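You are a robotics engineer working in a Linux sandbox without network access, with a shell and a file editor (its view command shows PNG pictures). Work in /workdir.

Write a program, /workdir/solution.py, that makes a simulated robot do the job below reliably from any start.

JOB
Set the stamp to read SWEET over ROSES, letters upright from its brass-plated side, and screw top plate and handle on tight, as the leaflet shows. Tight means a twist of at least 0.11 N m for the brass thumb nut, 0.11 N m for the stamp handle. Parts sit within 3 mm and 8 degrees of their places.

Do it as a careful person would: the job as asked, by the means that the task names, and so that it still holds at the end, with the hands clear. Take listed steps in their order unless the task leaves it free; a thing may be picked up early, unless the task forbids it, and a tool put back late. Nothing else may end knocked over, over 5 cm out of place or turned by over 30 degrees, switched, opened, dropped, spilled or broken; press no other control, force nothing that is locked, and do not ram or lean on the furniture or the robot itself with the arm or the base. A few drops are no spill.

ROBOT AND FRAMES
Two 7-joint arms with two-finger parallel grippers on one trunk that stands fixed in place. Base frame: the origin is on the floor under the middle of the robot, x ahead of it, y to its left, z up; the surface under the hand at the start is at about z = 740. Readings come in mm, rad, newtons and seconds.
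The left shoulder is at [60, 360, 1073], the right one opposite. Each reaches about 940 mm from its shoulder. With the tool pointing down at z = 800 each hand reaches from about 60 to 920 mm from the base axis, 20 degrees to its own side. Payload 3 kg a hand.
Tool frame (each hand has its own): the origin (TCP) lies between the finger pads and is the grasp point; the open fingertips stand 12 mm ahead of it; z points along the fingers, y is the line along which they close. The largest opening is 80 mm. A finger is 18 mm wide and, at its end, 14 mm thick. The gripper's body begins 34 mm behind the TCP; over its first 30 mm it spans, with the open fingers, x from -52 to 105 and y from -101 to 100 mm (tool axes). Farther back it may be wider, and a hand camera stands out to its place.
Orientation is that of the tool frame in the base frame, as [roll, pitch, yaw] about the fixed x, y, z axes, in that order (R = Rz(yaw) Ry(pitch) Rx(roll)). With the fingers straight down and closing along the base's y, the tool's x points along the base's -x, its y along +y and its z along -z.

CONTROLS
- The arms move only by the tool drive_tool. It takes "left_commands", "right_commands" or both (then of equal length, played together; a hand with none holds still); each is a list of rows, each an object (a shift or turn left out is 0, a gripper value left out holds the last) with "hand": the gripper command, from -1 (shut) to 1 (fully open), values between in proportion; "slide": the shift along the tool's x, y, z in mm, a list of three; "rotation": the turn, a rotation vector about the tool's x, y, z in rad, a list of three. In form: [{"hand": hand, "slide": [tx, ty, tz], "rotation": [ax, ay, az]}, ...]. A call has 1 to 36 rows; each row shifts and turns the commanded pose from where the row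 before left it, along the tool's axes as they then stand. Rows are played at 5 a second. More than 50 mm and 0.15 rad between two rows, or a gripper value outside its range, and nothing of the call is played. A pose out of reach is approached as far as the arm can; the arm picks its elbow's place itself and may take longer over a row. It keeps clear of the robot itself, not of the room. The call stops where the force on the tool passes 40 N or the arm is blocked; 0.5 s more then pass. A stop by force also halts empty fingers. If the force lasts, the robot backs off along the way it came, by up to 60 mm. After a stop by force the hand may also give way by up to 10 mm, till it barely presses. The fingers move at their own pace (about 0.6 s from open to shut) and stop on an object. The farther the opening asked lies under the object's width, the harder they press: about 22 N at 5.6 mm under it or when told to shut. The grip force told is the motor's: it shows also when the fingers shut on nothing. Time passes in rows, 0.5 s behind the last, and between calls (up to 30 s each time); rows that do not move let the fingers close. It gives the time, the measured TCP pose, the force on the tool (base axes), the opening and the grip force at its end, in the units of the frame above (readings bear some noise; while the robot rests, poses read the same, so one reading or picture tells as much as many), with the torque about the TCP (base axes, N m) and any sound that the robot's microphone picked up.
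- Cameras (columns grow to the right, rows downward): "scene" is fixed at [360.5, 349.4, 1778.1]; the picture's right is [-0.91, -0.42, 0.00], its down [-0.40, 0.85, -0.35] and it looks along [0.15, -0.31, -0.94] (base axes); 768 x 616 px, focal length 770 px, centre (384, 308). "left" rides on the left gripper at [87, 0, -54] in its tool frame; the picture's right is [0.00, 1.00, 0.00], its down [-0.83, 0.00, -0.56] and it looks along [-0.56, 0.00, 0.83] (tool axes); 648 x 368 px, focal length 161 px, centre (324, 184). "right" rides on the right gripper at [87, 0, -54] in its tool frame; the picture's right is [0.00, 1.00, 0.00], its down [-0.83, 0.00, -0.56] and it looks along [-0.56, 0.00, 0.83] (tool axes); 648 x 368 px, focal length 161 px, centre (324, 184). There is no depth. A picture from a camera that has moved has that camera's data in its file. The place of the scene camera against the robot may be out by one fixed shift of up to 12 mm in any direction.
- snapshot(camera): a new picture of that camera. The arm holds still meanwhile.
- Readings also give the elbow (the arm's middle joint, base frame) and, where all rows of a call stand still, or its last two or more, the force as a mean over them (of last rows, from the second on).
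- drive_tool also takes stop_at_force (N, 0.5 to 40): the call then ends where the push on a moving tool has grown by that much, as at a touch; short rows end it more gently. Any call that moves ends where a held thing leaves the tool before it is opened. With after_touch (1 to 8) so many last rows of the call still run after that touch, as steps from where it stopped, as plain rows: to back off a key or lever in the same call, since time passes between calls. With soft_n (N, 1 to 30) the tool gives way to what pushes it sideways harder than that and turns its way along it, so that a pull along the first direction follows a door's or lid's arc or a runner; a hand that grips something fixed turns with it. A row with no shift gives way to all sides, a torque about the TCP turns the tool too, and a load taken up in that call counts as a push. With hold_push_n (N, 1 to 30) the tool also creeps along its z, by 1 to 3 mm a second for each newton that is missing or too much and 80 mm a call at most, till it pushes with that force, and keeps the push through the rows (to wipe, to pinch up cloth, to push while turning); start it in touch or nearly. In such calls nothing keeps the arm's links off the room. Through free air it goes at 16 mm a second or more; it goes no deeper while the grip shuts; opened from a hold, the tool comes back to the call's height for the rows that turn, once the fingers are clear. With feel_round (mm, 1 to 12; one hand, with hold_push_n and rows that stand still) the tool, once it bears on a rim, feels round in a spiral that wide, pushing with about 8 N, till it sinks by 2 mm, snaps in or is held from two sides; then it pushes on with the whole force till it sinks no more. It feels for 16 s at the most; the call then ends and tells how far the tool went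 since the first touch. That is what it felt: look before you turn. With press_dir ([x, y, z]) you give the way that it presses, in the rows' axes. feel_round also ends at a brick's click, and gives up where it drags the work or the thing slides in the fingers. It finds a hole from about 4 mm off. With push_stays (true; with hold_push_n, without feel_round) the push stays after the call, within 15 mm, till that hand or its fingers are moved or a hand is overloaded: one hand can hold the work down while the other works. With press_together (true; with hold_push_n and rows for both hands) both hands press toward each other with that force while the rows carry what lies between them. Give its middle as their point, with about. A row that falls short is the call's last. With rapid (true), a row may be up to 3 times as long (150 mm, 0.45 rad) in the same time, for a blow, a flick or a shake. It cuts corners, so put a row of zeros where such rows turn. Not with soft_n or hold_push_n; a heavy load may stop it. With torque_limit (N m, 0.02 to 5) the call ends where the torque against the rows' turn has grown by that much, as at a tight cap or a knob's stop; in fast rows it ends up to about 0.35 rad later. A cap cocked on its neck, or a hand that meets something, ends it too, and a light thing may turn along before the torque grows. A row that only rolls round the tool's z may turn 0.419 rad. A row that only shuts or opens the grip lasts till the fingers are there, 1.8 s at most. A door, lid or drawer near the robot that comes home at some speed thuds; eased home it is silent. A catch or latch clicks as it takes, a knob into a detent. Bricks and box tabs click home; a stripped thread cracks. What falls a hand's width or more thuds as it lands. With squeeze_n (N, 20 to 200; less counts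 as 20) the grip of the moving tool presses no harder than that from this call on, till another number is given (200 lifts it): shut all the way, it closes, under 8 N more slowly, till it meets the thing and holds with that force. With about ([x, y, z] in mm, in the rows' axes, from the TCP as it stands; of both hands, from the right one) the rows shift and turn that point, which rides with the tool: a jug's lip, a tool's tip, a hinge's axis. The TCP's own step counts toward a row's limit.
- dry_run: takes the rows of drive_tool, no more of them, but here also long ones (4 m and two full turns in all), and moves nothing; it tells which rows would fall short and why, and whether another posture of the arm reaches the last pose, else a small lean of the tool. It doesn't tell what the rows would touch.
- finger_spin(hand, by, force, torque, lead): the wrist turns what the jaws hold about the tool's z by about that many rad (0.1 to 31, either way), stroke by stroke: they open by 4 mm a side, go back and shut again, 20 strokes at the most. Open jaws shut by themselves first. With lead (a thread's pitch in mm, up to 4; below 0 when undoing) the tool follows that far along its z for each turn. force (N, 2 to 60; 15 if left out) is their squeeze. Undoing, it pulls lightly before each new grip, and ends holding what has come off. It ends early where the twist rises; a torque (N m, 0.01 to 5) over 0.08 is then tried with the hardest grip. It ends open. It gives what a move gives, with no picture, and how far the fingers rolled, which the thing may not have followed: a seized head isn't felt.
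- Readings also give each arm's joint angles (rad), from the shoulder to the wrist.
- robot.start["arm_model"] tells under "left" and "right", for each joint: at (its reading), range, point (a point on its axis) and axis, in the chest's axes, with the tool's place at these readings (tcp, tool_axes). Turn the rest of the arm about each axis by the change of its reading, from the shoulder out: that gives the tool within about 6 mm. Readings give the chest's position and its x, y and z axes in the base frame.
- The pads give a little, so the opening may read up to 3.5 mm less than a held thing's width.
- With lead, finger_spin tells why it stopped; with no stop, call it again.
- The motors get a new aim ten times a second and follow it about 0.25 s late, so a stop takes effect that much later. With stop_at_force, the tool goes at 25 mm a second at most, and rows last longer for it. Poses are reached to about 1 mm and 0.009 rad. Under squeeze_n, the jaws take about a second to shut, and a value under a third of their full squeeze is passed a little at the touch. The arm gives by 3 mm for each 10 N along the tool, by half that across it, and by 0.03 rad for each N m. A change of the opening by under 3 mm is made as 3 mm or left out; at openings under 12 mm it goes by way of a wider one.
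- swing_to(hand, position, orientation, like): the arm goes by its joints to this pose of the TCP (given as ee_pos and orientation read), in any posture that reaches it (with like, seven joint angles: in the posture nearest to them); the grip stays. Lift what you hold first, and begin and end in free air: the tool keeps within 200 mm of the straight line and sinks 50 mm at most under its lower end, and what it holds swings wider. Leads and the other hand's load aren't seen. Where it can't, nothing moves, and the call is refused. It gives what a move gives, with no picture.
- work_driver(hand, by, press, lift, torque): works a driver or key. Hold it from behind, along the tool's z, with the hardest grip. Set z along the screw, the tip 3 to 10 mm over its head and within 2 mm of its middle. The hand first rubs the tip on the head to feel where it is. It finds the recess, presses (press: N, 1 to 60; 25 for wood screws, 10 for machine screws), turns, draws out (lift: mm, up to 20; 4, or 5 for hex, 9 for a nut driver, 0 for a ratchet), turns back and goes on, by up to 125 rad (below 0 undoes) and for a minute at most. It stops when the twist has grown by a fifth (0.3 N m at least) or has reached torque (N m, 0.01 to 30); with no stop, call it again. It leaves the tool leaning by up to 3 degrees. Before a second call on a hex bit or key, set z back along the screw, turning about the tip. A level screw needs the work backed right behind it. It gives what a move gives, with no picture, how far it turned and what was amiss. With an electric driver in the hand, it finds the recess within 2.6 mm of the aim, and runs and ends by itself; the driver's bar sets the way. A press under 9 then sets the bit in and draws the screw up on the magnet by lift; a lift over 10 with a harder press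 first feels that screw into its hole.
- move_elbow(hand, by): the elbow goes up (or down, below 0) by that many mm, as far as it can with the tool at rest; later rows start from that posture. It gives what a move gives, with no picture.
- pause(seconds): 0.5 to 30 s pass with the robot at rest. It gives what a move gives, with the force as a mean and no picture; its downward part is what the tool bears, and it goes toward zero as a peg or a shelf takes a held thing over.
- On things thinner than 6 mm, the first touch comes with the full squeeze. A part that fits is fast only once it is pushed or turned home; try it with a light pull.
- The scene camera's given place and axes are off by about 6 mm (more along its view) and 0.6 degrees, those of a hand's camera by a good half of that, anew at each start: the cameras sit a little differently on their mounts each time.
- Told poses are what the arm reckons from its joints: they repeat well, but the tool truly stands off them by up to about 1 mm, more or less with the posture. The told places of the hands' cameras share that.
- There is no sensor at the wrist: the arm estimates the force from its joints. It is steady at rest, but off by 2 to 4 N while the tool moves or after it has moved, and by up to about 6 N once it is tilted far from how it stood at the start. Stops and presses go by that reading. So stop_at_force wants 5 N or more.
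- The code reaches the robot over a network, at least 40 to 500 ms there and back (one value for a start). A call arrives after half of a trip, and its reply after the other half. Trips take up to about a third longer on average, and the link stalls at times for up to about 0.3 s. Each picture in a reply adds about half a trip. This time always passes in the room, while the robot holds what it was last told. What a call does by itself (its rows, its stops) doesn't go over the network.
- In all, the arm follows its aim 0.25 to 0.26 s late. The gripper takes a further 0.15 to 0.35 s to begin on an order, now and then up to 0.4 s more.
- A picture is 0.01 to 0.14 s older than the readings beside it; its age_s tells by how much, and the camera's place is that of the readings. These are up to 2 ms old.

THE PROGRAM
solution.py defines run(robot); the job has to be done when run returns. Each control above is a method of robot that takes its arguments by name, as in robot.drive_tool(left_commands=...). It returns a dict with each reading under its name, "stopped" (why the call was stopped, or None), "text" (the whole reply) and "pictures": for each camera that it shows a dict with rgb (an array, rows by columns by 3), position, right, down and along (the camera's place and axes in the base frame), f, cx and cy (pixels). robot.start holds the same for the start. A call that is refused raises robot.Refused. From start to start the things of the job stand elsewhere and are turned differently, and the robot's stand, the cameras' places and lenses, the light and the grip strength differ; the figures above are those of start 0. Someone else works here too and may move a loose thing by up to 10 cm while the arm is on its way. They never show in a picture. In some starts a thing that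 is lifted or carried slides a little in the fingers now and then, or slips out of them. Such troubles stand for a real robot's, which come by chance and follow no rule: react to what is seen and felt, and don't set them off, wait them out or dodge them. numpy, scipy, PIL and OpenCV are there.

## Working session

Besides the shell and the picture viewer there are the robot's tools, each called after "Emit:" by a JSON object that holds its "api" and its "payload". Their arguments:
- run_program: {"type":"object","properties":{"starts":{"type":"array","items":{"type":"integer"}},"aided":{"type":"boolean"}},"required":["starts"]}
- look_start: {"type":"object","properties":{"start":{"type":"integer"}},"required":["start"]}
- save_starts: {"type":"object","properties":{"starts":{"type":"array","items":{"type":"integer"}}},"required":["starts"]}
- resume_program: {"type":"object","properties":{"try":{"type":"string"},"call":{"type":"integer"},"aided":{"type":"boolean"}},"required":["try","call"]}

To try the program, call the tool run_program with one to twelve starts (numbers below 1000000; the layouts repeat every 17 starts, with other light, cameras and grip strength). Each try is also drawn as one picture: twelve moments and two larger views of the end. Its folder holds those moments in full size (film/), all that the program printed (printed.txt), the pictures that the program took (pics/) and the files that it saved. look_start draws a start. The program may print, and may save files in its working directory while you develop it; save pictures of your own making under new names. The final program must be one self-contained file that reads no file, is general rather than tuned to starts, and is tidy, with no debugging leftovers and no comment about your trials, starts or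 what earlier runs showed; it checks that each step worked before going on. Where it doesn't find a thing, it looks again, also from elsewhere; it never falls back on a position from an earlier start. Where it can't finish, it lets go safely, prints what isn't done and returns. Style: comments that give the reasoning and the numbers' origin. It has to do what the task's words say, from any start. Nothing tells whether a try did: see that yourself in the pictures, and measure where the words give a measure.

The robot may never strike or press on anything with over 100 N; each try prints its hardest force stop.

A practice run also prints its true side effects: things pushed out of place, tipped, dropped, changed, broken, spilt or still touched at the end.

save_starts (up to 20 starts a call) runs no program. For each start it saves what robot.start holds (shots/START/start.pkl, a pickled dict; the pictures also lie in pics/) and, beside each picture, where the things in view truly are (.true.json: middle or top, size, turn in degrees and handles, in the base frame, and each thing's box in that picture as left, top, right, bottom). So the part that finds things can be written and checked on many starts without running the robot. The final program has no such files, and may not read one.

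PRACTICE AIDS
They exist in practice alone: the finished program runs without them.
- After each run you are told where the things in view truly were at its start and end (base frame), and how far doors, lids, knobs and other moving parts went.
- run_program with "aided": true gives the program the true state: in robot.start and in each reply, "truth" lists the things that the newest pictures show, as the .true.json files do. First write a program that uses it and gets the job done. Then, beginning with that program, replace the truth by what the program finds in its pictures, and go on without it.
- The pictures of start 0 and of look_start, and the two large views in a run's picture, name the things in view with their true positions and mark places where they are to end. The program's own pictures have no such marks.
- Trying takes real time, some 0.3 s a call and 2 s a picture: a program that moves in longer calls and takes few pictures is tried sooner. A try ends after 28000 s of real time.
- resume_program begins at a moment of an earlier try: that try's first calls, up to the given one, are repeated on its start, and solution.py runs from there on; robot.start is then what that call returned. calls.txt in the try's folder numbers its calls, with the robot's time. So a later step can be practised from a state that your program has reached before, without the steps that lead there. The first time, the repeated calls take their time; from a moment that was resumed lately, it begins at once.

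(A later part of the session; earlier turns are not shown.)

```bash
cd /workdir && cat src/e_arm.py src/f_plan.py
```

```text
# --------------------------------------------------------------------------------------
# The arms
# --------------------------------------------------------------------------------------
class Arm:
    """One arm with its gripper and camera. Both arms share the latest readings."""

    def __init__(self, robot, name, readings):
        self.robot, self.name, self.readings = robot, name, readings
        self.side = 1 if name == "left" else -1
        self.mount = np.zeros(6)        # how its camera sits off the told place
        self.zero = None                # by how much it tells its height too high
        self.grip = None                # how it holds a part, while it does
        self.tried = []                 # the tool's poses at all its grips
        model = robot.start["arm_model"][name]
        joints = np.array(model["point"])
        self.shoulder = joints[0] + robot.start["chest position"]
        self.upper = np.linalg.norm(joints[3] - joints[0])
        self.fore = np.linalg.norm(joints[4] - joints[3])
        self.fore_bend = np.arccos(abs(unit(joints[4] - joints[3]) @ model["axis"][4]))
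        to_tool = (model["tcp"] - joints[5]) @ np.array(model["tool_axes"]).T
        self.hand_length, self.hand_offset = abs(to_tool[2]), np.hypot(*to_tool[:2])
        self.roll_range = model["range"][6]

    @property
    def tool(self):
        return make_pose(self.levelled(self.readings[self.name + "_ee_pos"]),
                         rot("xyz", self.readings[self.name + "_orientation"]))

    @property
    def opening(self):
        return self.readings[self.name + "_width"]

    @property
    def joints(self):
        return self.readings[self.name + "_joint angles"]

    @property
    def elbow(self):
        return self.readings[self.name + "_elbow"][2]

    @property
    def flipped(self):
        """Whether its first joint has swung round. It then stands off its readings in
        another way than when it was calibrated, by some millimetres."""
        return abs(self.joints[0]) > 1.6

    def levelled(self, position):
        return position - UP * (self.zero or 0.0)

    def heading(self, position):
        return np.arctan2(*(position - self.shoulder)[1::-1])

    def unwound(self, tool):
        """The tool's yaw, counted so that the wrist need not pass its end stops."""
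        here = np.allclose(tool, self.tool)
        roll = self.joints[6] if here else np.mean(self.roll_range)
        middle = self.heading(tool[:3, 3]) + self.side * roll
        return middle + wrap(tool_angles(tool)[0] - middle)

    def strain(self, tool):
        """How awkward a pose is for the arm with its elbow up; infinite if out of reach."""
        position, along = tool[:3, 3], tool[:3, 2]
        forearm = np.append((position - self.shoulder)[:2], 0.0)
        for _ in range(4):      # the wrist sits off the tool's axis, toward the forearm
            offset = unit(forearm - (forearm @ along) * along)
            to_wrist = position - self.hand_length * along - self.hand_offset * offset - self.shoulder
            span = np.linalg.norm(to_wrist)
            at_wrist = np.arccos(np.clip((span ** 2 + self.fore ** 2 - self.upper ** 2)
                                         / (2 * span * self.fore), -1, 1))
            pitch = np.arcsin(to_wrist[2] / span) - at_wrist - self.fore_bend
            level = unit(to_wrist * (1, 1, 0))
            forearm = level * np.cos(pitch) + UP * np.sin(pitch)
            bend = np.arccos(np.clip(forearm @ along, -1, 1))
            if bend < 0.2 and 250 < span < 0.8 * (self.upper + self.fore):
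                return 1.2      # a straight wrist: the arm gets there by swinging its elbow out
        twist = np.arccos(np.clip(unit(np.cross(forearm, along)) @ np.cross(UP, level), -1, 1))
        roll = self.side * np.arctan2(-offset @ tool[:3, 1], -offset @ tool[:3, 0])
        roll = abs(wrap(roll - np.mean(self.roll_range))) - np.ptp(self.roll_range) / 2
        slack = self.upper + self.fore - span
        # Keep off the stretched or folded elbow and the wrist's end stops.
        if slack < 8 or span < 250 or twist > 2.0 or roll > -0.15:
            return np.inf
        return 10 / slack + 0.1 / bend + 0.3 * twist ** 2 - 0.1 / roll

    def grudge(self, tool):
        """An extra cost for repeating a grip: the part is still there, so it did no good."""
        return 1.5 * sum(bell(np.abs(tool - old)[:3, :3].max(), 0.25) for old in self.tried
                         if np.linalg.norm((tool - old)[:3, 3]) < 15)

    def between(self, start, goal, step, turn=0.14):
        """Poses along the straight line to goal, the wrist turning the way that it can."""
        a, b = (np.r_[pose[:3, 3], self.unwound(pose), tool_angles(pose)[1]] for pose in (start, goal))
        count = int(max(np.linalg.norm((b - a)[:3]) / step, np.linalg.norm((b - a)[3:]) / turn)) + 1
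        return [tool_pose(c[:3], *c[3:]) for c in np.linspace(a, b, count + 1)[1:-1]] + [goal]

    def call(self, control, **arguments):
        try:
            reply = getattr(self.robot, control)(**arguments)
        except self.robot.Refused as refusal:
            raise Mishap(f"the {self.name} arm refused: {refusal}") from refusal
        self.readings.update(reply)
        if self.grip and abs(self.opening - self.grip.width) > 3.5:
            kind, self.grip = self.grip.kind, None
            raise Mishap(f"the {kind.name} slipped out of the fingers")
        return reply

    def play(self, poses, opening=None, **options):
        """Drive through the poses; returns why the arm stopped short, or None."""
        while poses:
            rows, last = [], self.tool
            for pose in poses[:36]:
                step, last = inv(last) @ pose, pose
                rows.append({"slide": step[:3, 3].tolist(),
                             "rotation": Rotation.from_matrix(step[:3, :3]).as_rotvec().tolist()})
            if opening is not None:
                rows[0]["hand"] = opening / 40 - 1
            stopped = self.call("drive_tool", **{self.name + "_commands": rows}, **options)["stopped"]
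            if stopped:
                return stopped
            poses = poses[36:]
            if poses:           # go on from where the arm really got
                poses = self.between(self.tool, poses[0], 45) + poses[1:]
        return None

    def move(self, *goals, step=40.0, opening=None):
        """Move through free air along straight lines, more gently with a part."""
        step = min(step, 25.0) if self.grip else step
        for attempt in range(2):
            poses, last = [], self.tool
            for goal in goals:
                poses, last = poses + self.between(last, goal, step), goal
            stopped = self.play(poses, opening)
            if stopped:
                raise Mishap(f"the {self.name} arm was stopped: {stopped}")
            miss = inv(goals[-1]) @ self.tool
            if np.linalg.norm(miss[:3, 3]) < 4 and Rotation.from_matrix(miss[:3, :3]).magnitude() < 0.04:
                return
            goals = goals[-1:]
        raise Mishap(f"the {self.name} arm fell short")

    def retreat(self, rest):
        """Get out of any posture: up and back without turning, then by the joints."""
        for position in (self.tool[:3, 3] + 60 * UP, rest[:3, 3]):
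            start = self.tool
            count = int(np.linalg.norm(position - start[:3, 3]) / 30) + 2
            self.play([make_pose(point, start[:3, :3]) for point in np.linspace(start[:3, 3], position, count)[1:]])
        self.swing(rest)

    def swing(self, goal):
        """Go by the joints, into the plain posture with the elbow up."""
        heading = self.heading(goal[:3, 3])
        like = [-self.side * heading, 0.25, 0.0, 2.1, 0.0, 0.8, self.side * (self.unwound(goal) - heading)]
        self.call("swing_to", hand=self.name, position=(goal[:3, 3] + UP * (self.zero or 0.0)).tolist(), like=like,
                  orientation=Rotation.from_matrix(goal[:3, :3]).as_euler("xyz").tolist())

    def feel(self, goal, step=1.5, force=6.0):
        """Creep down toward goal; returns whether something was touched on the way."""
        stopped = self.play(self.between(self.tool, goal, step), stop_at_force=force)
        return stopped is not None or (self.tool - goal)[2, 3] > 2.5      # the stop comes late

    def settle(self, goal, tolerance=0.3, tries=3):
        """The joints stick by about half a millimetre: nudge until the error is small."""
        for _ in range(tries):
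            if np.linalg.norm((self.tool - goal)[:2, 3]) < tolerance:
                break
            self.play([goal])

    def set_opening(self, opening):
        return self.play([self.tool], opening)

    def let_go(self, opening):
        self.grip = None
        self.set_opening(opening)

    def spin(self, angle, pitch, twist, opening):
        """Turn what is between the fingers and let go; returns whether the twist was reached."""
        self.grip, elbow = None, self.elbow
        stopped = self.call("finger_spin", hand=self.name, by=angle, lead=pitch, torque=twist)["stopped"]
        self.set_opening(opening)       # a spin that is cut short leaves the fingers shut
        if self.elbow < elbow - 30:     # the strokes let the elbow sink till the wrist has no room
            self.call("move_elbow", hand=self.name, by=elbow - self.elbow)
        return stopped is not None and "torque asked" in stopped

    def look(self):
        picture = self.robot.snapshot(camera=self.name)["pictures"][self.name]
        picture = dict(picture, position=self.levelled(picture["position"]))
        return View(picture, self.tool, self.opening, self.mount)



# --------------------------------------------------------------------------------------
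# Planning
# --------------------------------------------------------------------------------------
TRAVEL = 102.0          # the TCP's height over the table on its way: a held block clears the studs
PAD_POINT = 6.0         # the pads' middle of contact, ahead of the TCP
ALL_ROUND = np.radians(np.arange(0, 360, 30))
QUARTERS = ALL_ROUND[::3]


@lru_cache(maxsize=None)
def hand_points(opening):
    return np.vstack([box.surface(float(np.clip(-box.high[2] / 7, 3, 14))) for box in hand_boxes(opening)])


class Relief:
    """All that stands on the table as a height map, to keep the hand clear of it.

    Whatever is clear of a height map can be reached from straight above.
    """
    STEP, CORNER, CELLS = 2.0, np.array([150.0, -800.0]), (520, 800)
    MARGINS = ((2, np.inf), (4, 2.0), (8, 0.6), (16, 0.15))     # room in mm, and the cost of less

    def __init__(self, table, boxes, heaps):
        self.heights = np.full(self.CELLS, table, np.float32)
        for box in boxes:
            low, high = (self.cell(bound) for bound in (box.corners().min(0), box.corners().max(0)))
            xs, ys = np.mgrid[low[0]:high[0] + 1, low[1]:high[1] + 1]
            ground = np.dstack([np.dstack([xs, ys]) * self.STEP + self.CORNER, 0 * xs])
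            self.heights[xs, ys] = np.maximum(self.heights[xs, ys], box.top(ground))
        self.grown = [self.widened(self.heights, room) for room, _ in self.MARGINS]
        self.soft = np.zeros(self.CELLS, np.float32)
        self.soft[self.cell(heaps)] = heaps[:, 2]
        self.soft = self.widened(self.soft, 4)

    def cell(self, points):
        index = np.rint((np.asarray(points)[..., :2] - self.CORNER) / self.STEP).astype(int)
        return tuple(np.clip(index[..., k], 0, self.CELLS[k] - 1) for k in (0, 1))

    def under(self, points):
        """The points of the map under these."""
        return points * (1, 1, 0) + self.heights[self.cell(points)][..., None] * UP

    def widened(self, heights, radius):
        size = 2 * int(radius / self.STEP) + 1
        return cv2.dilate(heights, cv2.getStructuringElement(cv2.MORPH_ELLIPSE, (size, size)))

    def cramp(self, points):
        """What it costs to have the hand's points here; infinite if they would hit."""
        cell, z = self.cell(points), points[:, 2]
        cost = max(0.0, (self.soft[cell] - z).max()) / 12       # a cloth may be brushed
        for grown, (_, price) in zip(self.grown, self.MARGINS):
            if (grown[cell] + 1.0 > z).any():
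                return cost + price
        return cost

    def open_places(self, arms):
        """Level places with the most room round them, that both arms reach well."""
        rough = (self.widened(self.heights, 24) + self.widened(-self.heights, 24) > 1) | (self.soft > 0)
        room = ndimage.distance_transform_edt((self.heights < self.heights.min() + BOARD_TOP + 2)
                                              & (self.soft == 0)) * self.STEP
        places = level_grid((520, 0, 0), 140, 280, 20).reshape(-1, 3)
        places[:, 2] = self.heights[self.cell(places)]
        far = np.max([np.linalg.norm((places - arm.shoulder)[:, :2], axis=1) for arm in arms], 0)
        worth = np.minimum(room[self.cell(places)], 110) - np.abs(places[:, 0] - 460) / 10
        worth[rough[self.cell(places)] | (far > 730)] = 0
        chosen = []
        while worth.max() > 40 and len(chosen) < 12:
            chosen.append(places[worth.argmax()])
            worth[np.linalg.norm(places - chosen[-1], axis=1) < 70] = 0
        return chosen


@dataclass
class Grip:
    kind: Kind
    tool: np.ndarray        # the tool's pose at the part
    hold: np.ndarray        # the part's pose in the tool once the fingers have squared it
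    width: float
    opening: float
    cost: float


@dataclass
class Plan:
    arm: Arm
    grip: Grip
    release: np.ndarray     # the tool's pose where it lets go
    cost: float


def grip_pose(point, tips, yaw, lean):
    """The tool with its pads' middle over a point and its fingertips' lowest corner at tips."""
    tool = tool_pose(point, yaw, lean)
    tool = shifted(tool, -PAD_POINT * tool[:3, 2])
    return at_height(tool, tips + 12 * np.cos(lean) + 9 * abs(np.sin(lean)))


def purchases(part, for_seating):
    """Where the pads can take a part, as (point, height of the tips, yaw, width, cost)."""
    kind, pose = part.kind, part.pose
    bottom = lowest_point(kind, pose)
    if kind is PLATE:       # by its long edges, at or near the middle
        for y, (rise, cost), turn in product((0, -10, 10, -25, 25), ((-3, 0), (1.5, 0.5), (3, 2)), QUARTERS[1::2]):
            point = carry(pose, (0, y, 3))
            yield point, point[2] - 3 - 29 * abs(pose[2, 0]) + rise, yaw_of(pose) + turn, kind.width, cost + abs(y) / 20
    elif np.sin(part.tilt) > 0.5:       # lying: low down, across the axis if there is room, else end to end
        rises = ((2, 0), (4.5, 0.4)) if kind is NUT else ((2, 0), (6, 0.4), (11, 1.2))
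        ways = [(kind.waist + off, turn, kind.width, abs(off) / 5) for off in (0, 5, -5) for turn in QUARTERS[::2]]
        ways += [(kind.height / 2, turn, kind.height, 1.0) for turn in QUARTERS[1::2]]
        for (along, turn, width, cost), (rise, extra) in product(ways, rises):
            point = carry(pose, UP * along)
            yield point, max(bottom + rise, point[2] - 11), np.arctan2(*pose[1::-1, 2]) + turn, width, cost + extra
    else:
        depth, width = kind.grip_depth, kind.width
        if kind is LETTER:
            depth, width = (15, STEM) if part.tilt > 2 else (depth if for_seating else 13, HEAD)
        elif kind is HANDLE and part.tilt > 2:
            depth = 35
        for turn in QUARTERS if kind is LETTER else ALL_ROUND:
            yield part.middle, bottom + kind.height - depth, yaw_of(pose) + turn, width, 0.0


def grips(part, for_seating):
    """The ways to take a part, whether or not the arm can: for its seat, or to shift it."""
    kind, pose = part.kind, part.pose
    leans = (0, -0.12, 0.12, -0.24, 0.24, -0.4, 0.4, -0.52, 0.52, -0.62, 0.7, 0.85, 0.93, 1.02)
    if for_seating:         # what is screwed must be on the tool's axis
        leans = leans[:5] if kind is LETTER else (0,)
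    # Shutting fingers square a standing block that is turned by up to 25 degrees.
    skews = (0, -0.2, 0.2, -0.4, 0.4) if kind is LETTER and np.sin(part.tilt) < 0.5 else (0,)
    for (point, tips, yaw, width, cost), skew, lean in product(purchases(part, for_seating), skews, leans):
        if kind is PLATE:
            lean += np.arcsin(pose[:3, 2] @ (np.cos(yaw), np.sin(yaw), 0))
        hold = inv(grip_pose(point, tips, yaw, lean)) @ pose
        for gap, extra in ((9, 0.0), (5, 0.7)):     # on each side of the part
            yield Grip(kind, grip_pose(point, tips, yaw + skew, lean), hold, width, width + 2 * gap,
                       cost + extra + 3 * abs(skew) + (3 if for_seating else 0.5) * abs(lean))


def stud_grips(plate):
    """Where the plate's edges can't be got at, it is lifted by its stud."""
    normal = plate.pose[:3, 2]
    for yaw, off in product(np.arctan2(normal[1], normal[0]) + ALL_ROUND, (0, -0.15, 0.15, -0.3, 0.3)):
        tips = carry(plate.pose, UP * (PLATE_THICK + 2 + 9 * abs(off)))
        lean = np.arctan2(normal @ (np.cos(yaw), np.sin(yaw), 0), normal[2])
        tool = tool_pose(tips, yaw, lean + off) @ make_pose(-12 * UP)
        if abs(tool[:3, 1] @ normal) < 0.06:
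            yield Grip(PLATE, tool, inv(tool) @ plate.pose, 2 * STUD_RADIUS, 18.0, 1.0 + 5 * abs(off))


def effort(arm, relief, tool, opening):
    """The cost of coming down to a pose from the travelling height."""
    cost = arm.strain(tool)
    if cost < np.inf:
        cost += relief.cramp(carry(tool, hand_points(opening)))
    if cost < np.inf:
        cost += 0.3 * arm.strain(at_height(tool, TABLE_Z + TRAVEL))
    return cost


def cheapest(arms, relief, options, best_release):
    """The best plan over arms and grips; best_release(arm, grip) gives (cost, pose)."""
    best = Plan(None, None, None, np.inf)
    for grip, arm in product(sorted(options, key=lambda grip: grip.cost), arms):
        if grip.cost >= best.cost:
            break
        cost = grip.cost + arm.grudge(grip.tool) + effort(arm, relief, grip.tool, grip.opening)
        if cost < best.cost:
            cost += relief.cramp(carry(grip.tool, hand_points(grip.width))) / 2
        if cost < best.cost:
            more, release = best_release(arm, grip)
            if cost + more < best.cost:
                best = Plan(arm, grip, release, cost + more)
    return best


def plan_seating(arms, relief, part, seat):
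    """How to bring a part to its seat in one grip."""
    unread = part.kind is LETTER and part.letter is None
    if unread or part.tilt > 0.3 or (part.kind is PLATE and abs(part.pose[2, 0]) > 0.04):
        return Plan(None, None, None, np.inf)
    turns = {LETTER.name: [0], PLATE.name: [0, np.pi]}.get(part.kind.name, ALL_ROUND)

    def best_release(arm, grip):
        options = []
        for pose in turned(seat, turns):
            tool = pose @ inv(grip.hold)
            # The fingers themselves come down to the neighbours; the rest must have room.
            options.append((effort(arm, relief, shifted(tool, 24 * UP), grip.width) + arm.strain(tool), tool))
        return min(options, key=lambda option: option[0])

    return cheapest(arms, relief, grips(part, True), best_release)


def plan_shifting(arms, relief, part, kit):
    """How to set a part down at an open place, if possible upright."""
    kind, known, options = part.kind, {}, grips(part, False)
    places = relief.open_places(arms)
    if kind is PLATE:       # only its rests leave room for the fingertips under its edges
        places, options = [carry(kit, (REST_X, 0, REST_TOP))], chain(options, stud_grips(part))

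    def set_down(arm, grip, lean):
        choices, yaws = [(np.inf, None)], ALL_ROUND
        if kind is PLATE:
            yaws = yaw_of(kit) - yaw_of(tool_pose(UP, 0, lean) @ grip.hold) + QUARTERS[::2]
        for place, yaw in product(places, yaws):
            tool = tool_pose(place, yaw, lean)
            pose = tool @ grip.hold
            shift = place - (*carry(pose, UP * kind.height / 2)[:2], lowest_point(kind, pose))
            tool = shifted(tool, shift)
            # What is left lying is best stood up from the end that points to the shoulder.
            askew = np.hypot(*pose[:2, 2]) - pose[:2, 2] @ unit((arm.shoulder - place)[:2])
            choices.append((effort(arm, relief, shifted(tool, UP), grip.opening) + askew, tool))
        return min(choices, key=lambda choice: choice[0])

    def best_release(arm, grip):
        lean, axis = tool_angles(grip.tool)[1], grip.hold[:3, 2]
        if part.tilt > 2.2:         # upside down: lay it on its side first
            leans = [(lean + way * turn, 0.0) for way in (1, -1) for turn in (1.5, 1.3)]
        elif abs(axis[1]) > 0.7:    # held end to end, it can only be laid down again
            leans = [(lean, 6.0)]
        else:                       # stand it up; it rights itself from the last few degrees
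            upright = np.arctan2(axis[0], -axis[2])
            leans = [(upright - np.sign(upright) * short, 5 * short) for short in (0, 0.07, 0.14)]
            leans += [(lean, 6.0)] + [(upright - np.sign(upright) * 0.5, 1.0)] * (kind is NUT)
        choices = [(np.inf, None)]
        for lean, extra in leans:
            key = (arm.name, round(lean, 2), grip.opening, *np.round(grip.hold[:3, 2 * (kind is not PLATE):], 1).ravel())
            if -0.8 < lean < 1.2:
                if key not in known:
                    known[key] = set_down(arm, grip, lean)
                choices.append((known[key][0] + extra, known[key][1]))
        return min(choices, key=lambda choice: choice[0])

    return cheapest(arms, relief, options, best_release)


def route(arm, relief, start, goal, points):
    """Waypoints to the goal on which these points of the tool's frame keep clear."""
    detours = [(0, 0, 0), (0, 0, 50), (-50, 0, 0), (-30, 50, 0), (-30, -50, 0), (-110, 0, 0),
               (-110, 70, 0), (-110, -70, 0), (-220, 0, 50)]
    options = []
    for out, back in sorted(product(detours, detours), key=lambda pair: np.abs(pair).sum()):
        goals = [shifted(start, out)] * any(out) + [shifted(goal, back)] * any(back) + [goal]
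        poses = [pose for a, b in zip([start] + goals, goals) for pose in arm.between(a, b, 20)]
        costs = [relief.cramp(carry(pose, points)) + min(arm.strain(pose), 20) / 2 for pose in poses]
        options.append((max(costs) + np.abs([out, back]).sum() / 200, goals))
        if max(costs) < max(costs[0], costs[-1]) + 0.7:     # hardly worse than its ends
            break
    cost, goals = min(options, key=lambda option: option[0])
    if cost == np.inf:
        raise Mishap(f"the {arm.name} arm has no clear way")
    return goals
```

```bash
cd /workdir && cat src/g_job.py
```

```text
# --------------------------------------------------------------------------------------
# The job
# --------------------------------------------------------------------------------------
@dataclass
class Step:
    name: str
    kind: Kind
    seat: np.ndarray        # the part's pose in the holder's frame
    letter: str = None


PLATE_TOP = POST_TOP + PLATE_THICK
# The leaflet's order. A letter reads toward the holder's -y when seen from the brass plate.
STEPS = ([Step(f"letter {k % 5 + 1} of {WORDS[k // 5]}", LETTER,
               flat_pose(*POCKETS[k], DECK_TOP - HEAD_FOOT, -np.pi / 2), letter)
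          for k, letter in enumerate("".join(WORDS))]
         + [Step("the top plate", PLATE, flat_pose(0, 0, POST_TOP, 0)),
            Step("the left thumb nut", NUT, flat_pose(0, STUD_Y, PLATE_TOP, 0)),
            Step("the right thumb nut", NUT, flat_pose(0, -STUD_Y, PLATE_TOP, 0)),
            Step("the handle", HANDLE, flat_pose(0, 0, PLATE_TOP, 0))])


@dataclass
class Fit:
    """How a part meets its seat. Heights count from where it is home."""
    aparts: tuple           # how far it is off the middle; up to the first it goes in
    heights: tuple          # and how high it then comes to bear
    entered: float          # under this height it is surely in
    lowest: float           # it is lowered no farther


# A block's narrower rubber goes 3 mm into a pocket that its stem still misses. The fingers
# can't follow it down between the letters. Nuts and handle ride up their hollow's chamfer.
FITS = {LETTER.name: Fit((0.45, 0.5, 1.45, 1.55), (0.0, 13.0, 13.0, 15.8), 11.0, 8.5),
        PLATE.name: Fit((0.7, 0.9), (0.0, 13.0), 6.0, -3.0),
        NUT.name: Fit((0.8, 2.2), (5.2, 7.7), 6.4, 0.0),
        HANDLE.name: Fit((0.8, 2.2), (5.2, 8.0), 7.2, 0.0)}
TWISTS = {NUT.name: 0.165, HANDLE.name: 0.22}    # well over the 0.11 asked: the reading is coarse
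PITCH = 0.8                                     # of the M5 studs
SEATED = 2.5            # a touch is good to 1.6 mm; what isn't in its seat stands 4 mm or more higher

LOOKOUTS = ((560, 220, 1000, 0.2), (700, 350, 1050, 0.2), (450, 120, 1050, 0.0))    # x, y, z, lean
# Each arm's views of its half of the kit: x, y, z, yaw, lean. The first six cover the
# table; the turned and leaning ones tell the camera's place on the hand from the kit's.
TOUR = ((-200, 290, 160, 0, 0), (-200, 90, 160, 0, 0), (-60, 90, 160, 0, 0), (50, 90, 160, 0, 0),
        (50, 290, 160, 0, 0), (-60, 290, 160, 0, 0), (-10, 187, 110, 1.4, 0),
        (-40, 187, 110, 0, 0.4), (0, 187, 110, 0, -0.4), (-10, 187, 110, -1.4, 0), (0, 20, 125, 0, 0))
UNFOLDED = 530.0        # with the TCP so far from the shoulder, the upper arm leans forward
# Further views when something has gone wrong: a part may have rolled far, or be hidden.
WIDE_TOUR = ((-320, 50, 160, 0, 0), (-320, 260, 160, 0, 0), (-220, 440, 160, 0, 0),
             (0, 440, 160, 0, 0), (20, 150, 130, -0.8, -0.3), (-120, 60, 130, 0.8, 0))
PATIENCE = 24           # mishaps, before it gives up
HOVER = 50.0            # over a grip: the camera sees the part clear of the fingers


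class Job:
    def __init__(self, robot):
        readings = dict(robot.start)
        self.arms = [Arm(robot, name, readings) for name in ("left", "right")]
        self.kit = None
        self.holder = np.eye(4)         # its pose in the kit's frame
        self.leaflet, self.heaps = [], np.zeros((0, 3))
        self.loose, self.done = [], []
        self.placed = None              # once this step's part is in: the arm, and its pose there
        self.misses = []                # places where a part was believed to be and was not
        self.mishaps = 0

    # ---- What is where -----------------------------------------------------------------
    def seat(self, step):
        return self.kit @ self.holder @ step.seat

    def fitted_boxes(self, but=None):
        return [box for step in self.done if step.kind is not but
                for box in Part(step.kind, self.seat(step)).boxes()]

    def relief(self, without=None):
        boxes = [box.moved(self.kit) for box in [BOARD] + FIXTURES] + self.fitted_boxes() + self.leaflet
        boxes += [box for part in self.loose if part is not without for box in part.boxes()]
        return Relief(self.kit[2, 3], boxes, self.heaps)

    def approach(self, arms, point):
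        """The arm and its pose that put the shut fingers on a point most easily."""
        relief = self.relief()
        return min(((arm, grip_pose(point, point[2], yaw, 0)) for arm, yaw in product(arms, ALL_ROUND)),
                   key=lambda option: effort(option[0], relief, shifted(option[1], 20 * UP), 0))

    def forget(self, part):
        self.loose = [other for other in self.loose if other is not part]

    def doubts(self, part):
        return sum(np.linalg.norm(part.middle - miss) < 15 for miss in self.misses)

    def not_seated(self, step):
        """The mishap that a step's part turns out not to be in its place."""
        self.placed = None
        self.misses.append(Part(step.kind, self.seat(step)).middle)
        return Mishap(f"{step.name} is not seated")

    def look_out(self):
        for x, y, z, lean in LOOKOUTS:
            for arm in self.arms:
                arm.move(tool_pose((x, arm.side * y, z), 0, lean))
            kit = find_kit([arm.look() for arm in self.arms])
            if kit is not None:
                self.kit = at_height(kit, TABLE_Z)
                return
        raise Mishap("the project board was not found")

    def level(self, arm):
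        """Touch the nearer rack's top, so that the arm knows its height over the kit."""
        for y in (187, 232, 142):       # somewhere else, should something lie there
            height = self.touch(*self.approach([arm], carry(self.kit, (-25, arm.side * y, RACK_TOP))), 40, 20)
            if height is not None and abs(height) < 6:
                arm.zero = height
                return
        self.kit = None
        raise Mishap("the rack was not met where it was seen")

    def tour(self, arm):
        """Pictures of the arm's half of the table."""
        if arm.zero is None:
            self.level(arm)
        stations, relief, views = list(TOUR), self.relief(), []
        if self.mishaps:        # from other places each time
            stations += list(WIDE_TOUR + np.random.default_rng(self.mishaps).uniform(
                -1, 1, (len(WIDE_TOUR), 5)) * (30, 30, 0, 0.5, 0))
        for x, y, z, yaw, lean in stations:
            place = carry(self.kit, (x, arm.side * y, z))
            pose = tool_pose(place, arm.heading(place) + arm.side * yaw if yaw else 0, lean)
            for shift in sorted(range(-150, 300, 10), key=abs):
                near = shifted(pose, shift * unit((arm.shoulder - place) * (1, 1, 0)))
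                if arm.strain(near) + relief.cramp(carry(near, hand_points(80))) < 1.5:
                    self.travel(arm, near, 80)
                    views.append(arm.look())
                    break
        return views

    def calibrated_views(self):
        """Both arms' tours, brought to agree on where the kit is."""
        tours, kits = [self.tour(arm) for arm in self.arms], []
        for arm, views in zip(self.arms, tours):
            arm.mount, kit, share = calibrate(views, self.kit)
            kits.append(kit)
            if share < 0.6:
                self.kit = None
                raise Mishap("the board is not where it was")
        self.kit = shifted(kits[0], (kits[1] - kits[0])[:3, 3] / 2)
        for views, kit in zip(tours, kits):
            for view in views:
                view.correct(self.kit @ inv(kit))
        return tours[0] + tours[1]

    def survey(self):
        """Find all that lies about."""
        views = self.calibrated_views()
        self.leaflet, self.heaps = find_surroundings(views, self.kit)
        fitted = [Part(step.kind, self.seat(step)) for step in self.done]
        for view in views:
            weigh_colours(view, self.kit, self.fitted_boxes(), self.leaflet)
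        shelves = [shelf.moved(self.kit) for shelf in SHELVES]
        shelves += [part.boxes()[0] for part in fitted + self.loose if part.kind is PLATE]
        self.loose = find_parts(views, shelves, fitted)
        if all(part.kind is not PLATE for part in fitted):
            self.loose += filter(None, [find_plate(views, self.kit, self.relief())])

    def screens(self):
        """What hides things from the cameras; the plate is clear."""
        return [box.moved(self.kit) for box in [DECK] + POSTS] + self.fitted_boxes(but=PLATE)

    def measure_holder(self, view, hiding=()):
        """Bring the kit's and the holder's frames up to date."""
        screens = self.screens() + list(hiding)
        kit = sight_kit(view, self.kit, screens)
        if kit is None:
            raise Mishap("the board is not where it was")
        self.kit, self.holder = kit, inv(kit) @ sight_holder(view, kit, len(self.done), screens)

    # ---- Moving ------------------------------------------------------------------------
    def high(self, pose):
        return at_height(pose, max(pose[2, 3], self.kit[2, 3] + TRAVEL))

    def cross(self, arm, goal, opening=None):
        """Rise, go over everything to the place above goal, and come down to it."""
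        points = hand_points(round(arm.opening if opening is None else opening))
        if arm.grip:
            points = np.vstack([points] + [box.surface(5) for box in Part(arm.grip.kind, arm.grip.hold).boxes()])
        relief = self.relief()
        if arm.tool[2, 3] < self.high(arm.tool)[2, 3] - 2:
            arm.move(self.high(arm.tool), step=25)
        # The shoulder flips, if at all, where the upper arm passes the upright. Near
        # that place it takes only a small swing to undo it.
        out = (goal[:3, 3] - arm.shoulder) * (1, 1, 0)
        upright = arm.shoulder + unit(out) * min(np.linalg.norm(out), UNFOLDED)
        upright = at_height(tool_pose(upright, tool_angles(goal)[0]), self.kit[2, 3] + 190)
        for _ in range(2):
            if arm.flipped or (arm.joints[1] < 0 and np.linalg.norm(out) > UNFOLDED):
                arm.move(*route(arm, relief, arm.tool, upright, points), opening=opening)
                if arm.flipped:
                    arm.swing(upright)
            arm.move(*route(arm, relief, arm.tool, self.high(goal), points), opening=opening)
            if not arm.flipped:
                break
        if goal[2, 3] < self.high(goal)[2, 3] - 2:
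            arm.move(goal, step=25)

    def park(self, arm):
        rest = tool_pose((570, arm.side * 550, 940))        # out of the other arm's way
        if np.linalg.norm((arm.tool - rest)[:3, 3]) > 10:
            try:
                self.cross(arm, rest)
            except Mishap:
                arm.retreat(rest)

    def travel(self, arm, goal, opening=None):
        self.park(self.arms[arm is self.arms[0]])
        self.cross(arm, goal, opening)

    def touch(self, arm, tool, above, below):
        """How far over this pose the shut fingers meet something; None if they don't."""
        self.travel(arm, shifted(tool, above * UP), 0)
        height = (arm.tool - tool)[2, 3] if arm.feel(shifted(tool, -below * UP)) else None
        arm.move(shifted(tool, (above + max(height or 0, 0)) * UP), step=15)
        return height

    # ---- Picking up and putting down ---------------------------------------------------
    def choose(self, step, shifts):
        """The part to take for a step, how to take it, and whether that is to its seat."""
        parts = ([part for part in self.loose if part.kind is step.kind and part.letter == step.letter]
                 or [part for part in self.loose if part.kind is step.kind and part.letter is None])
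        if not parts:
            raise Mishap("its part was not found")
        # Of like parts, one that has fallen on the holder goes first, a doubtful one last.
        ranks = [self.doubts(part) - 1.5 * (DECK.moved(self.kit).top(part.middle) > 0) for part in parts]
        parts = [part for part, rank in zip(parts, ranks) if rank == min(ranks)]
        reliefs = [self.relief(part) for part in parts]
        options = [(plan_seating(self.arms, relief, part, self.seat(step)), part)
                   for part, relief in zip(parts, reliefs)]
        seating, part = min(options, key=lambda option: option[0].cost)
        if seating.cost > 4 + 2 * shifts:       # awkward: a second grip from an open place is safer
            options = [(plan_shifting(self.arms, relief, part, self.kit), part)
                       for part, relief in zip(parts, reliefs)]
            shifting, other = min(options, key=lambda option: option[0].cost)
            if shifting.cost < seating.cost:
                return other, shifting, False
        if seating.cost == np.inf:
            raise Mishap("its part is out of reach")
        return part, seating, True

    def lookouts_over(self, part, plan, opening):
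        """Poses from which to look at a part closely; the last is over its grip."""
        arm, tool, relief = plan.arm, plan.grip.tool, self.relief(part)
        yaw, lean = tool_angles(tool)

        def drawback(hover):
            aslant = max(0.0, 0.65 - steepness(carry(hover, CAMERA), part))
            return (effort(arm, relief, hover, opening) + 25 * aslant
                    + 3 * abs(tool_angles(hover)[1]) + (hover - tool)[2, 3] / 40)

        poses = []
        if part.kind is NUT and (self.mishaps or part.tilt > 0.1):      # if it may have fallen, from all sides
            around = [tool_pose(part.middle + (HOVER + 10) * UP, yaw + turn) @ make_pose((30, 0, 0))
                      for turn in QUARTERS[1:]]
            poses = [pose for pose in around if effort(arm, relief, pose, opening) < 4]
        leans = {np.clip(lean, -limit, limit) for limit in (0.25, 0.4, 1.2)}
        return poses + [min((tool_pose(tool[:3, 3] + height * UP, yaw, other)
                             for height in (HOVER, HOVER + 20, HOVER + 45) for other in leans), key=drawback)]

    def confirm(self, part, plan, slack):
        """Look at a part closely. If it is about where it was, fit the grip to it."""
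        arm, tool, opening, views = plan.arm, plan.grip.tool, max(plan.grip.opening, 46), []
        for pose in self.lookouts_over(part, plan, opening):
            self.travel(arm, pose, opening)
            views.append(arm.look())
            sight_kit(views[-1], self.kit, self.screens())
            weigh_colours(views[-1], self.kit, self.fitted_boxes(), self.leaflet)
        found = recognise(views, self.relief(part), part)
        if found is None:
            self.misses.append(part.middle)
            arm.tried.append(tool)
            raise Mishap(f"the {part.kind.name} is not where it was")
        change, (yaw, lean) = found.pose @ inv(part.pose), tool_angles(tool)
        same = (np.linalg.norm(found.middle - part.middle) < 2.5 * slack and found.letter == part.letter
                and np.abs(change - np.eye(4))[:3, :3].max() < 0.15 * slack)
        part.pose, part.letter = found.pose, found.letter
        plan.grip.tool = tool_pose(carry(change, tool[:3, 3]) - views[-1].lifted * UP, yaw + yaw_of(change), lean)
        return same

    def pick(self, part, plan):
        """Grip the part and lift it."""
        arm, grip = plan.arm, plan.grip
        arm.tried.append(grip.tool)
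        arm.move(shifted(grip.tool, HOVER * UP), opening=grip.opening)
        if arm.feel(grip.tool, 5, 8) and arm.tool[2, 3] > grip.tool[2, 3] + 3:
            raise Mishap(f"the fingers met something over the {part.kind.name}")
        arm.settle(grip.tool, 0.5, 2)
        arm.set_opening(0)
        if abs(arm.opening - (grip.width - 0.8)) > 1.6:     # the pads give by 0.8 mm
            arm.set_opening(grip.opening)
            raise Mishap(f"the grip on the {part.kind.name} failed")
        # The fingers centre it along their line; across it, it stays where it was.
        grip.hold = shifted(grip.hold, (inv(arm.tool) @ grip.tool)[:3, 3] * (1, 0, 1))
        arm.grip = grip
        self.forget(part)

    def put_down(self, arm, release):
        grip = arm.grip
        self.travel(arm, shifted(release, 14 * UP))
        if not arm.feel(shifted(release, -8 * UP), 2):
            raise Mishap(f"the {grip.kind.name} met no ground")
        pose = arm.tool @ grip.hold
        arm.let_go(grip.opening)
        arm.move(shifted(arm.tool, 40 * UP), step=10)
        return pose

    def fetch(self, step):
        """Get the step's part into the fingers, upright and so that it can be seated."""
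        shifts, slack = 0, 1.0
        for _ in range(24):
            part, plan, direct = self.choose(step, shifts)
            if not self.confirm(part, plan, slack):
                slack = min(slack + 0.5, 4.0)       # looks from two sides need not agree finely
                continue
            self.pick(part, plan)
            if direct:
                return plan
            kind = part.kind
            down = Part(kind, self.put_down(plan.arm, plan.release), letter=part.letter)
            if kind is PLATE:
                down.pose = laid_down(self.relief(), down.pose)
            else:       # it settles into the nearest of its ways to rest
                tilt, height = min(kind.rests, key=lambda rest: abs(rest[0] - down.tilt))
                yaw = np.arctan2(*down.pose[1::-1, 2]) if np.sin(tilt) > 0.1 else yaw_of(down.pose)
                level = lowest_point(kind, plan.release @ plan.grip.hold)
                down.pose = resting(kind, (*down.middle[:2], level + height), yaw, tilt)
            self.loose.append(down)
            shifts, slack = shifts + 1, 1.0
        raise Mishap("its part could not be got ready")

    # ---- Seating -----------------------------------------------------------------------
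    def aim(self, step, plan):
        """Carry the part over its seat and measure both. Gives the tool's pose for home,
        and how far a block's face is seen off its place across the fingers."""
        arm, kind, hold = plan.arm, step.kind, plan.grip.hold
        turn = inv(self.seat(step)) @ plan.release @ hold       # the symmetry that was chosen
        turn = flat_pose(0, 0, 0, yaw_of(turn) if kind is not LETTER else 0)
        self.travel(arm, self.high(plan.release))
        view, seen = arm.look(), None
        self.measure_holder(view, Part(kind, view.tool @ hold).boxes() * (kind is not PLATE))
        if kind is LETTER:
            face = match_face([view], [view.tool @ hold], 8, step.letter)
            seen = (inv(view.tool) @ face.pose - hold)[0, 3]
            if face.score < 0.45 or abs(seen) > 6:
                raise Mishap("the block has slid in the fingers")
        home = self.seat(step) @ turn @ inv(hold)
        return tool_pose(home[:3, 3] - view.lifted * UP, *tool_angles(home)), seen

    def insert(self, arm, kind, home, seen):
        """Lower the part until it enters. Where it comes to bear on a rim, lift it and try
        the likeliest place that is left; sliding it over the rim would drag the board along.

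        The belief is over where the seat is and how far the part has sagged in the fingers.
        """
        fit, step = FITS[kind.name], 0.15
        places, sags = level_grid((0, 0, 0), 5, 5, step), np.arange(-2, 5.1, 0.25)[:, None, None]
        # To the slanting camera, a sag of 1 mm looks like a shift of 1.5 mm.
        aside = 0 * sags if seen is None else seen - 1.5 * sags
        belief = ((bell(sags, 0.5) + 0.02) * bell(aside, 1.2)
                  * bell(np.linalg.norm(places + 0.7 * aside[..., None] * home[:3, 0], axis=-1), 0.6))
        start = fit.heights[-1] + 8
        for _ in range(20):
            chance = ndimage.gaussian_filter(belief.sum(0), 0.5 / step)     # the arm's own scatter
            goal = shifted(home, places[np.unravel_index(chance.argmax(), chance.shape)])
            arm.move(shifted(goal, start * UP), step=15)
            arm.settle(shifted(goal, start * UP))
            arm.feel(shifted(goal, fit.lowest * UP))
            *off, height = (arm.tool - home)[:3, 3]
            apart = np.linalg.norm(places[..., :2] - off, axis=-1)
            bearing = np.maximum(sags + np.interp(apart, fit.aparts, fit.heights), fit.lowest)
            belief *= ndimage.gaussian_filter(bell(height - bearing, 0.4), (0, 0.25 / step, 0.25 / step)) + 0.01
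            if height < fit.entered or belief[:, apart < fit.aparts[0] + 0.3].sum() > 0.95 * belief.sum():
                return
            start = max(fit.heights[-1], height) + 2.5
            arm.move(at_height(arm.tool, home[2, 3] + start))
        raise Mishap(f"the {kind.name} did not enter")

    def release(self, arm, home):
        """The fingers don't fit between the letters: a block drops the last bit by itself."""
        if arm.grip.kind is LETTER:
            arm.move(at_height(arm.tool, home[2, 3] + 10.5))
        arm.let_go(arm.grip.width + 12)

    def gap(self, step):
        """Press lightly on the placed part's top; returns how far it is over its seat."""
        (arm, home), top = self.placed, carry(self.seat(step), UP * step.kind.height)
        tool = grip_pose(top, top[2], *tool_angles(home))
        arm.move(at_height(arm.tool, max(arm.tool[2, 3], tool[2, 3] + 18)), step=15)    # before the fingers shut
        return self.touch(arm, tool, 18, 7)

    def screw(self, step):
        """Spin the part down its stud until it has twice taken the twist and sinks no more."""
        (arm, home), kind, seat = self.placed, step.kind, self.seat(step)
        twist, opening, stops, last = TWISTS[kind.name], kind.width + 16, 0, np.inf
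        # The fingertips stay 1.5 mm higher than they first took it, well clear of the plate.
        around = grip_pose(seat[:3, 3], seat[2, 3] + kind.height - kind.grip_depth + 1.5, *tool_angles(home))
        reached = arm.grip is not None and arm.spin(2 * np.pi, PITCH, twist, opening)     # to catch the thread
        for _ in range(12):
            gap = self.gap(step)
            if gap is None or not -SEATED < gap < 10:
                raise self.not_seated(step)
            sank = last - gap > PITCH / 2
            stops = reached + (0 if sank else stops)
            if stops >= 2 and gap < SEATED:
                return
            if not sank and not reached:        # the fingers slip round it before that twist
                twist = max(twist - 0.02, 0.13)
            arm.set_opening(opening)
            arm.feel(around, 4, 8)
            turn = np.clip(2 * np.pi * (gap / PITCH + 1), 2 * np.pi, 31)
            reached, last = arm.spin(turn, PITCH / 8, twist, opening), gap
        raise Mishap(f"the {kind.name} did not get tight")

    def verify(self, step):
        """Feel that the part is down on its seat, and read a letter once more."""
        arm, gap = self.placed[0], self.gap(step)
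        seated = gap is not None and abs(gap) < SEATED
        if seated and step.kind is LETTER:
            arm.move(self.high(arm.tool), step=15, opening=40)
            view = arm.look()
            self.measure_holder(view, Part(LETTER, self.seat(step)).boxes())
            seated = match_face([view], [self.seat(step)], 3, step.letter).score > 0.6
        if not seated:
            raise self.not_seated(step)

    def notice_placed(self, step):
        """A mishap may have left the step's part in its place all the same."""
        seat = self.seat(step)
        for part in self.loose:
            off = inv(seat) @ part.pose
            if (part.kind is step.kind and part.letter == step.letter and self.doubts(part) < 2
                    and part.tilt < (0.04 if part.kind is PLATE else 0.2)
                    and np.linalg.norm(off[:2, 3]) < 3 and abs(off[2, 3]) < 7
                    and (part.kind is not LETTER or abs(yaw_of(off)) < 0.2)):
                self.forget(part)
                self.placed = self.approach(self.arms, carry(seat, UP * step.kind.height))

    def do(self, step):
        self.notice_placed(step)
        if self.placed is None:
            plan = self.fetch(step)
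            home, seen = self.aim(step, plan)
            self.insert(plan.arm, step.kind, home, seen)
            self.placed = (plan.arm, home)
            if step.kind.name not in TWISTS:
                self.release(plan.arm, home)
        if step.kind.name in TWISTS:
            self.screw(step)
        else:
            self.verify(step)
        self.placed = None
        self.done.append(step)

    # ---- The whole ---------------------------------------------------------------------
    def free_hands(self):
        """After a mishap: put back what is still held, and raise the hands."""
        for arm in self.arms:
            if arm.grip:
                try:
                    self.put_down(arm, arm.grip.tool)
                except Mishap as mishap:
                    print(f"Putting the part back: {mishap}.")
            arm.let_go(min(max(arm.opening + 10, 36), 80))

    def work(self):
        while len(self.done) < len(STEPS) and self.mishaps < PATIENCE:
            try:
                if self.mishaps:
                    self.free_hands()
                if self.kit is None:
                    self.look_out()
                self.survey()
                for step in STEPS[len(self.done):]:
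                    self.do(step)
            except Mishap as mishap:
                print(f"At {STEPS[len(self.done)].name}: {mishap}.")
                self.mishaps += 1

    def finish(self):
        try:
            self.free_hands()
            for arm in self.arms if self.kit is not None else ():
                self.park(arm)
        except Mishap as mishap:
            print(f"Clearing the hands: {mishap}.")
        left = [step.name for step in STEPS[len(self.done):]]
        print("Not done: " + ", ".join(left) + "." if left else "The stamp is set and screwed tight.")


def run(robot):
    job = Job(robot)
    job.work()
    job.finish()
```

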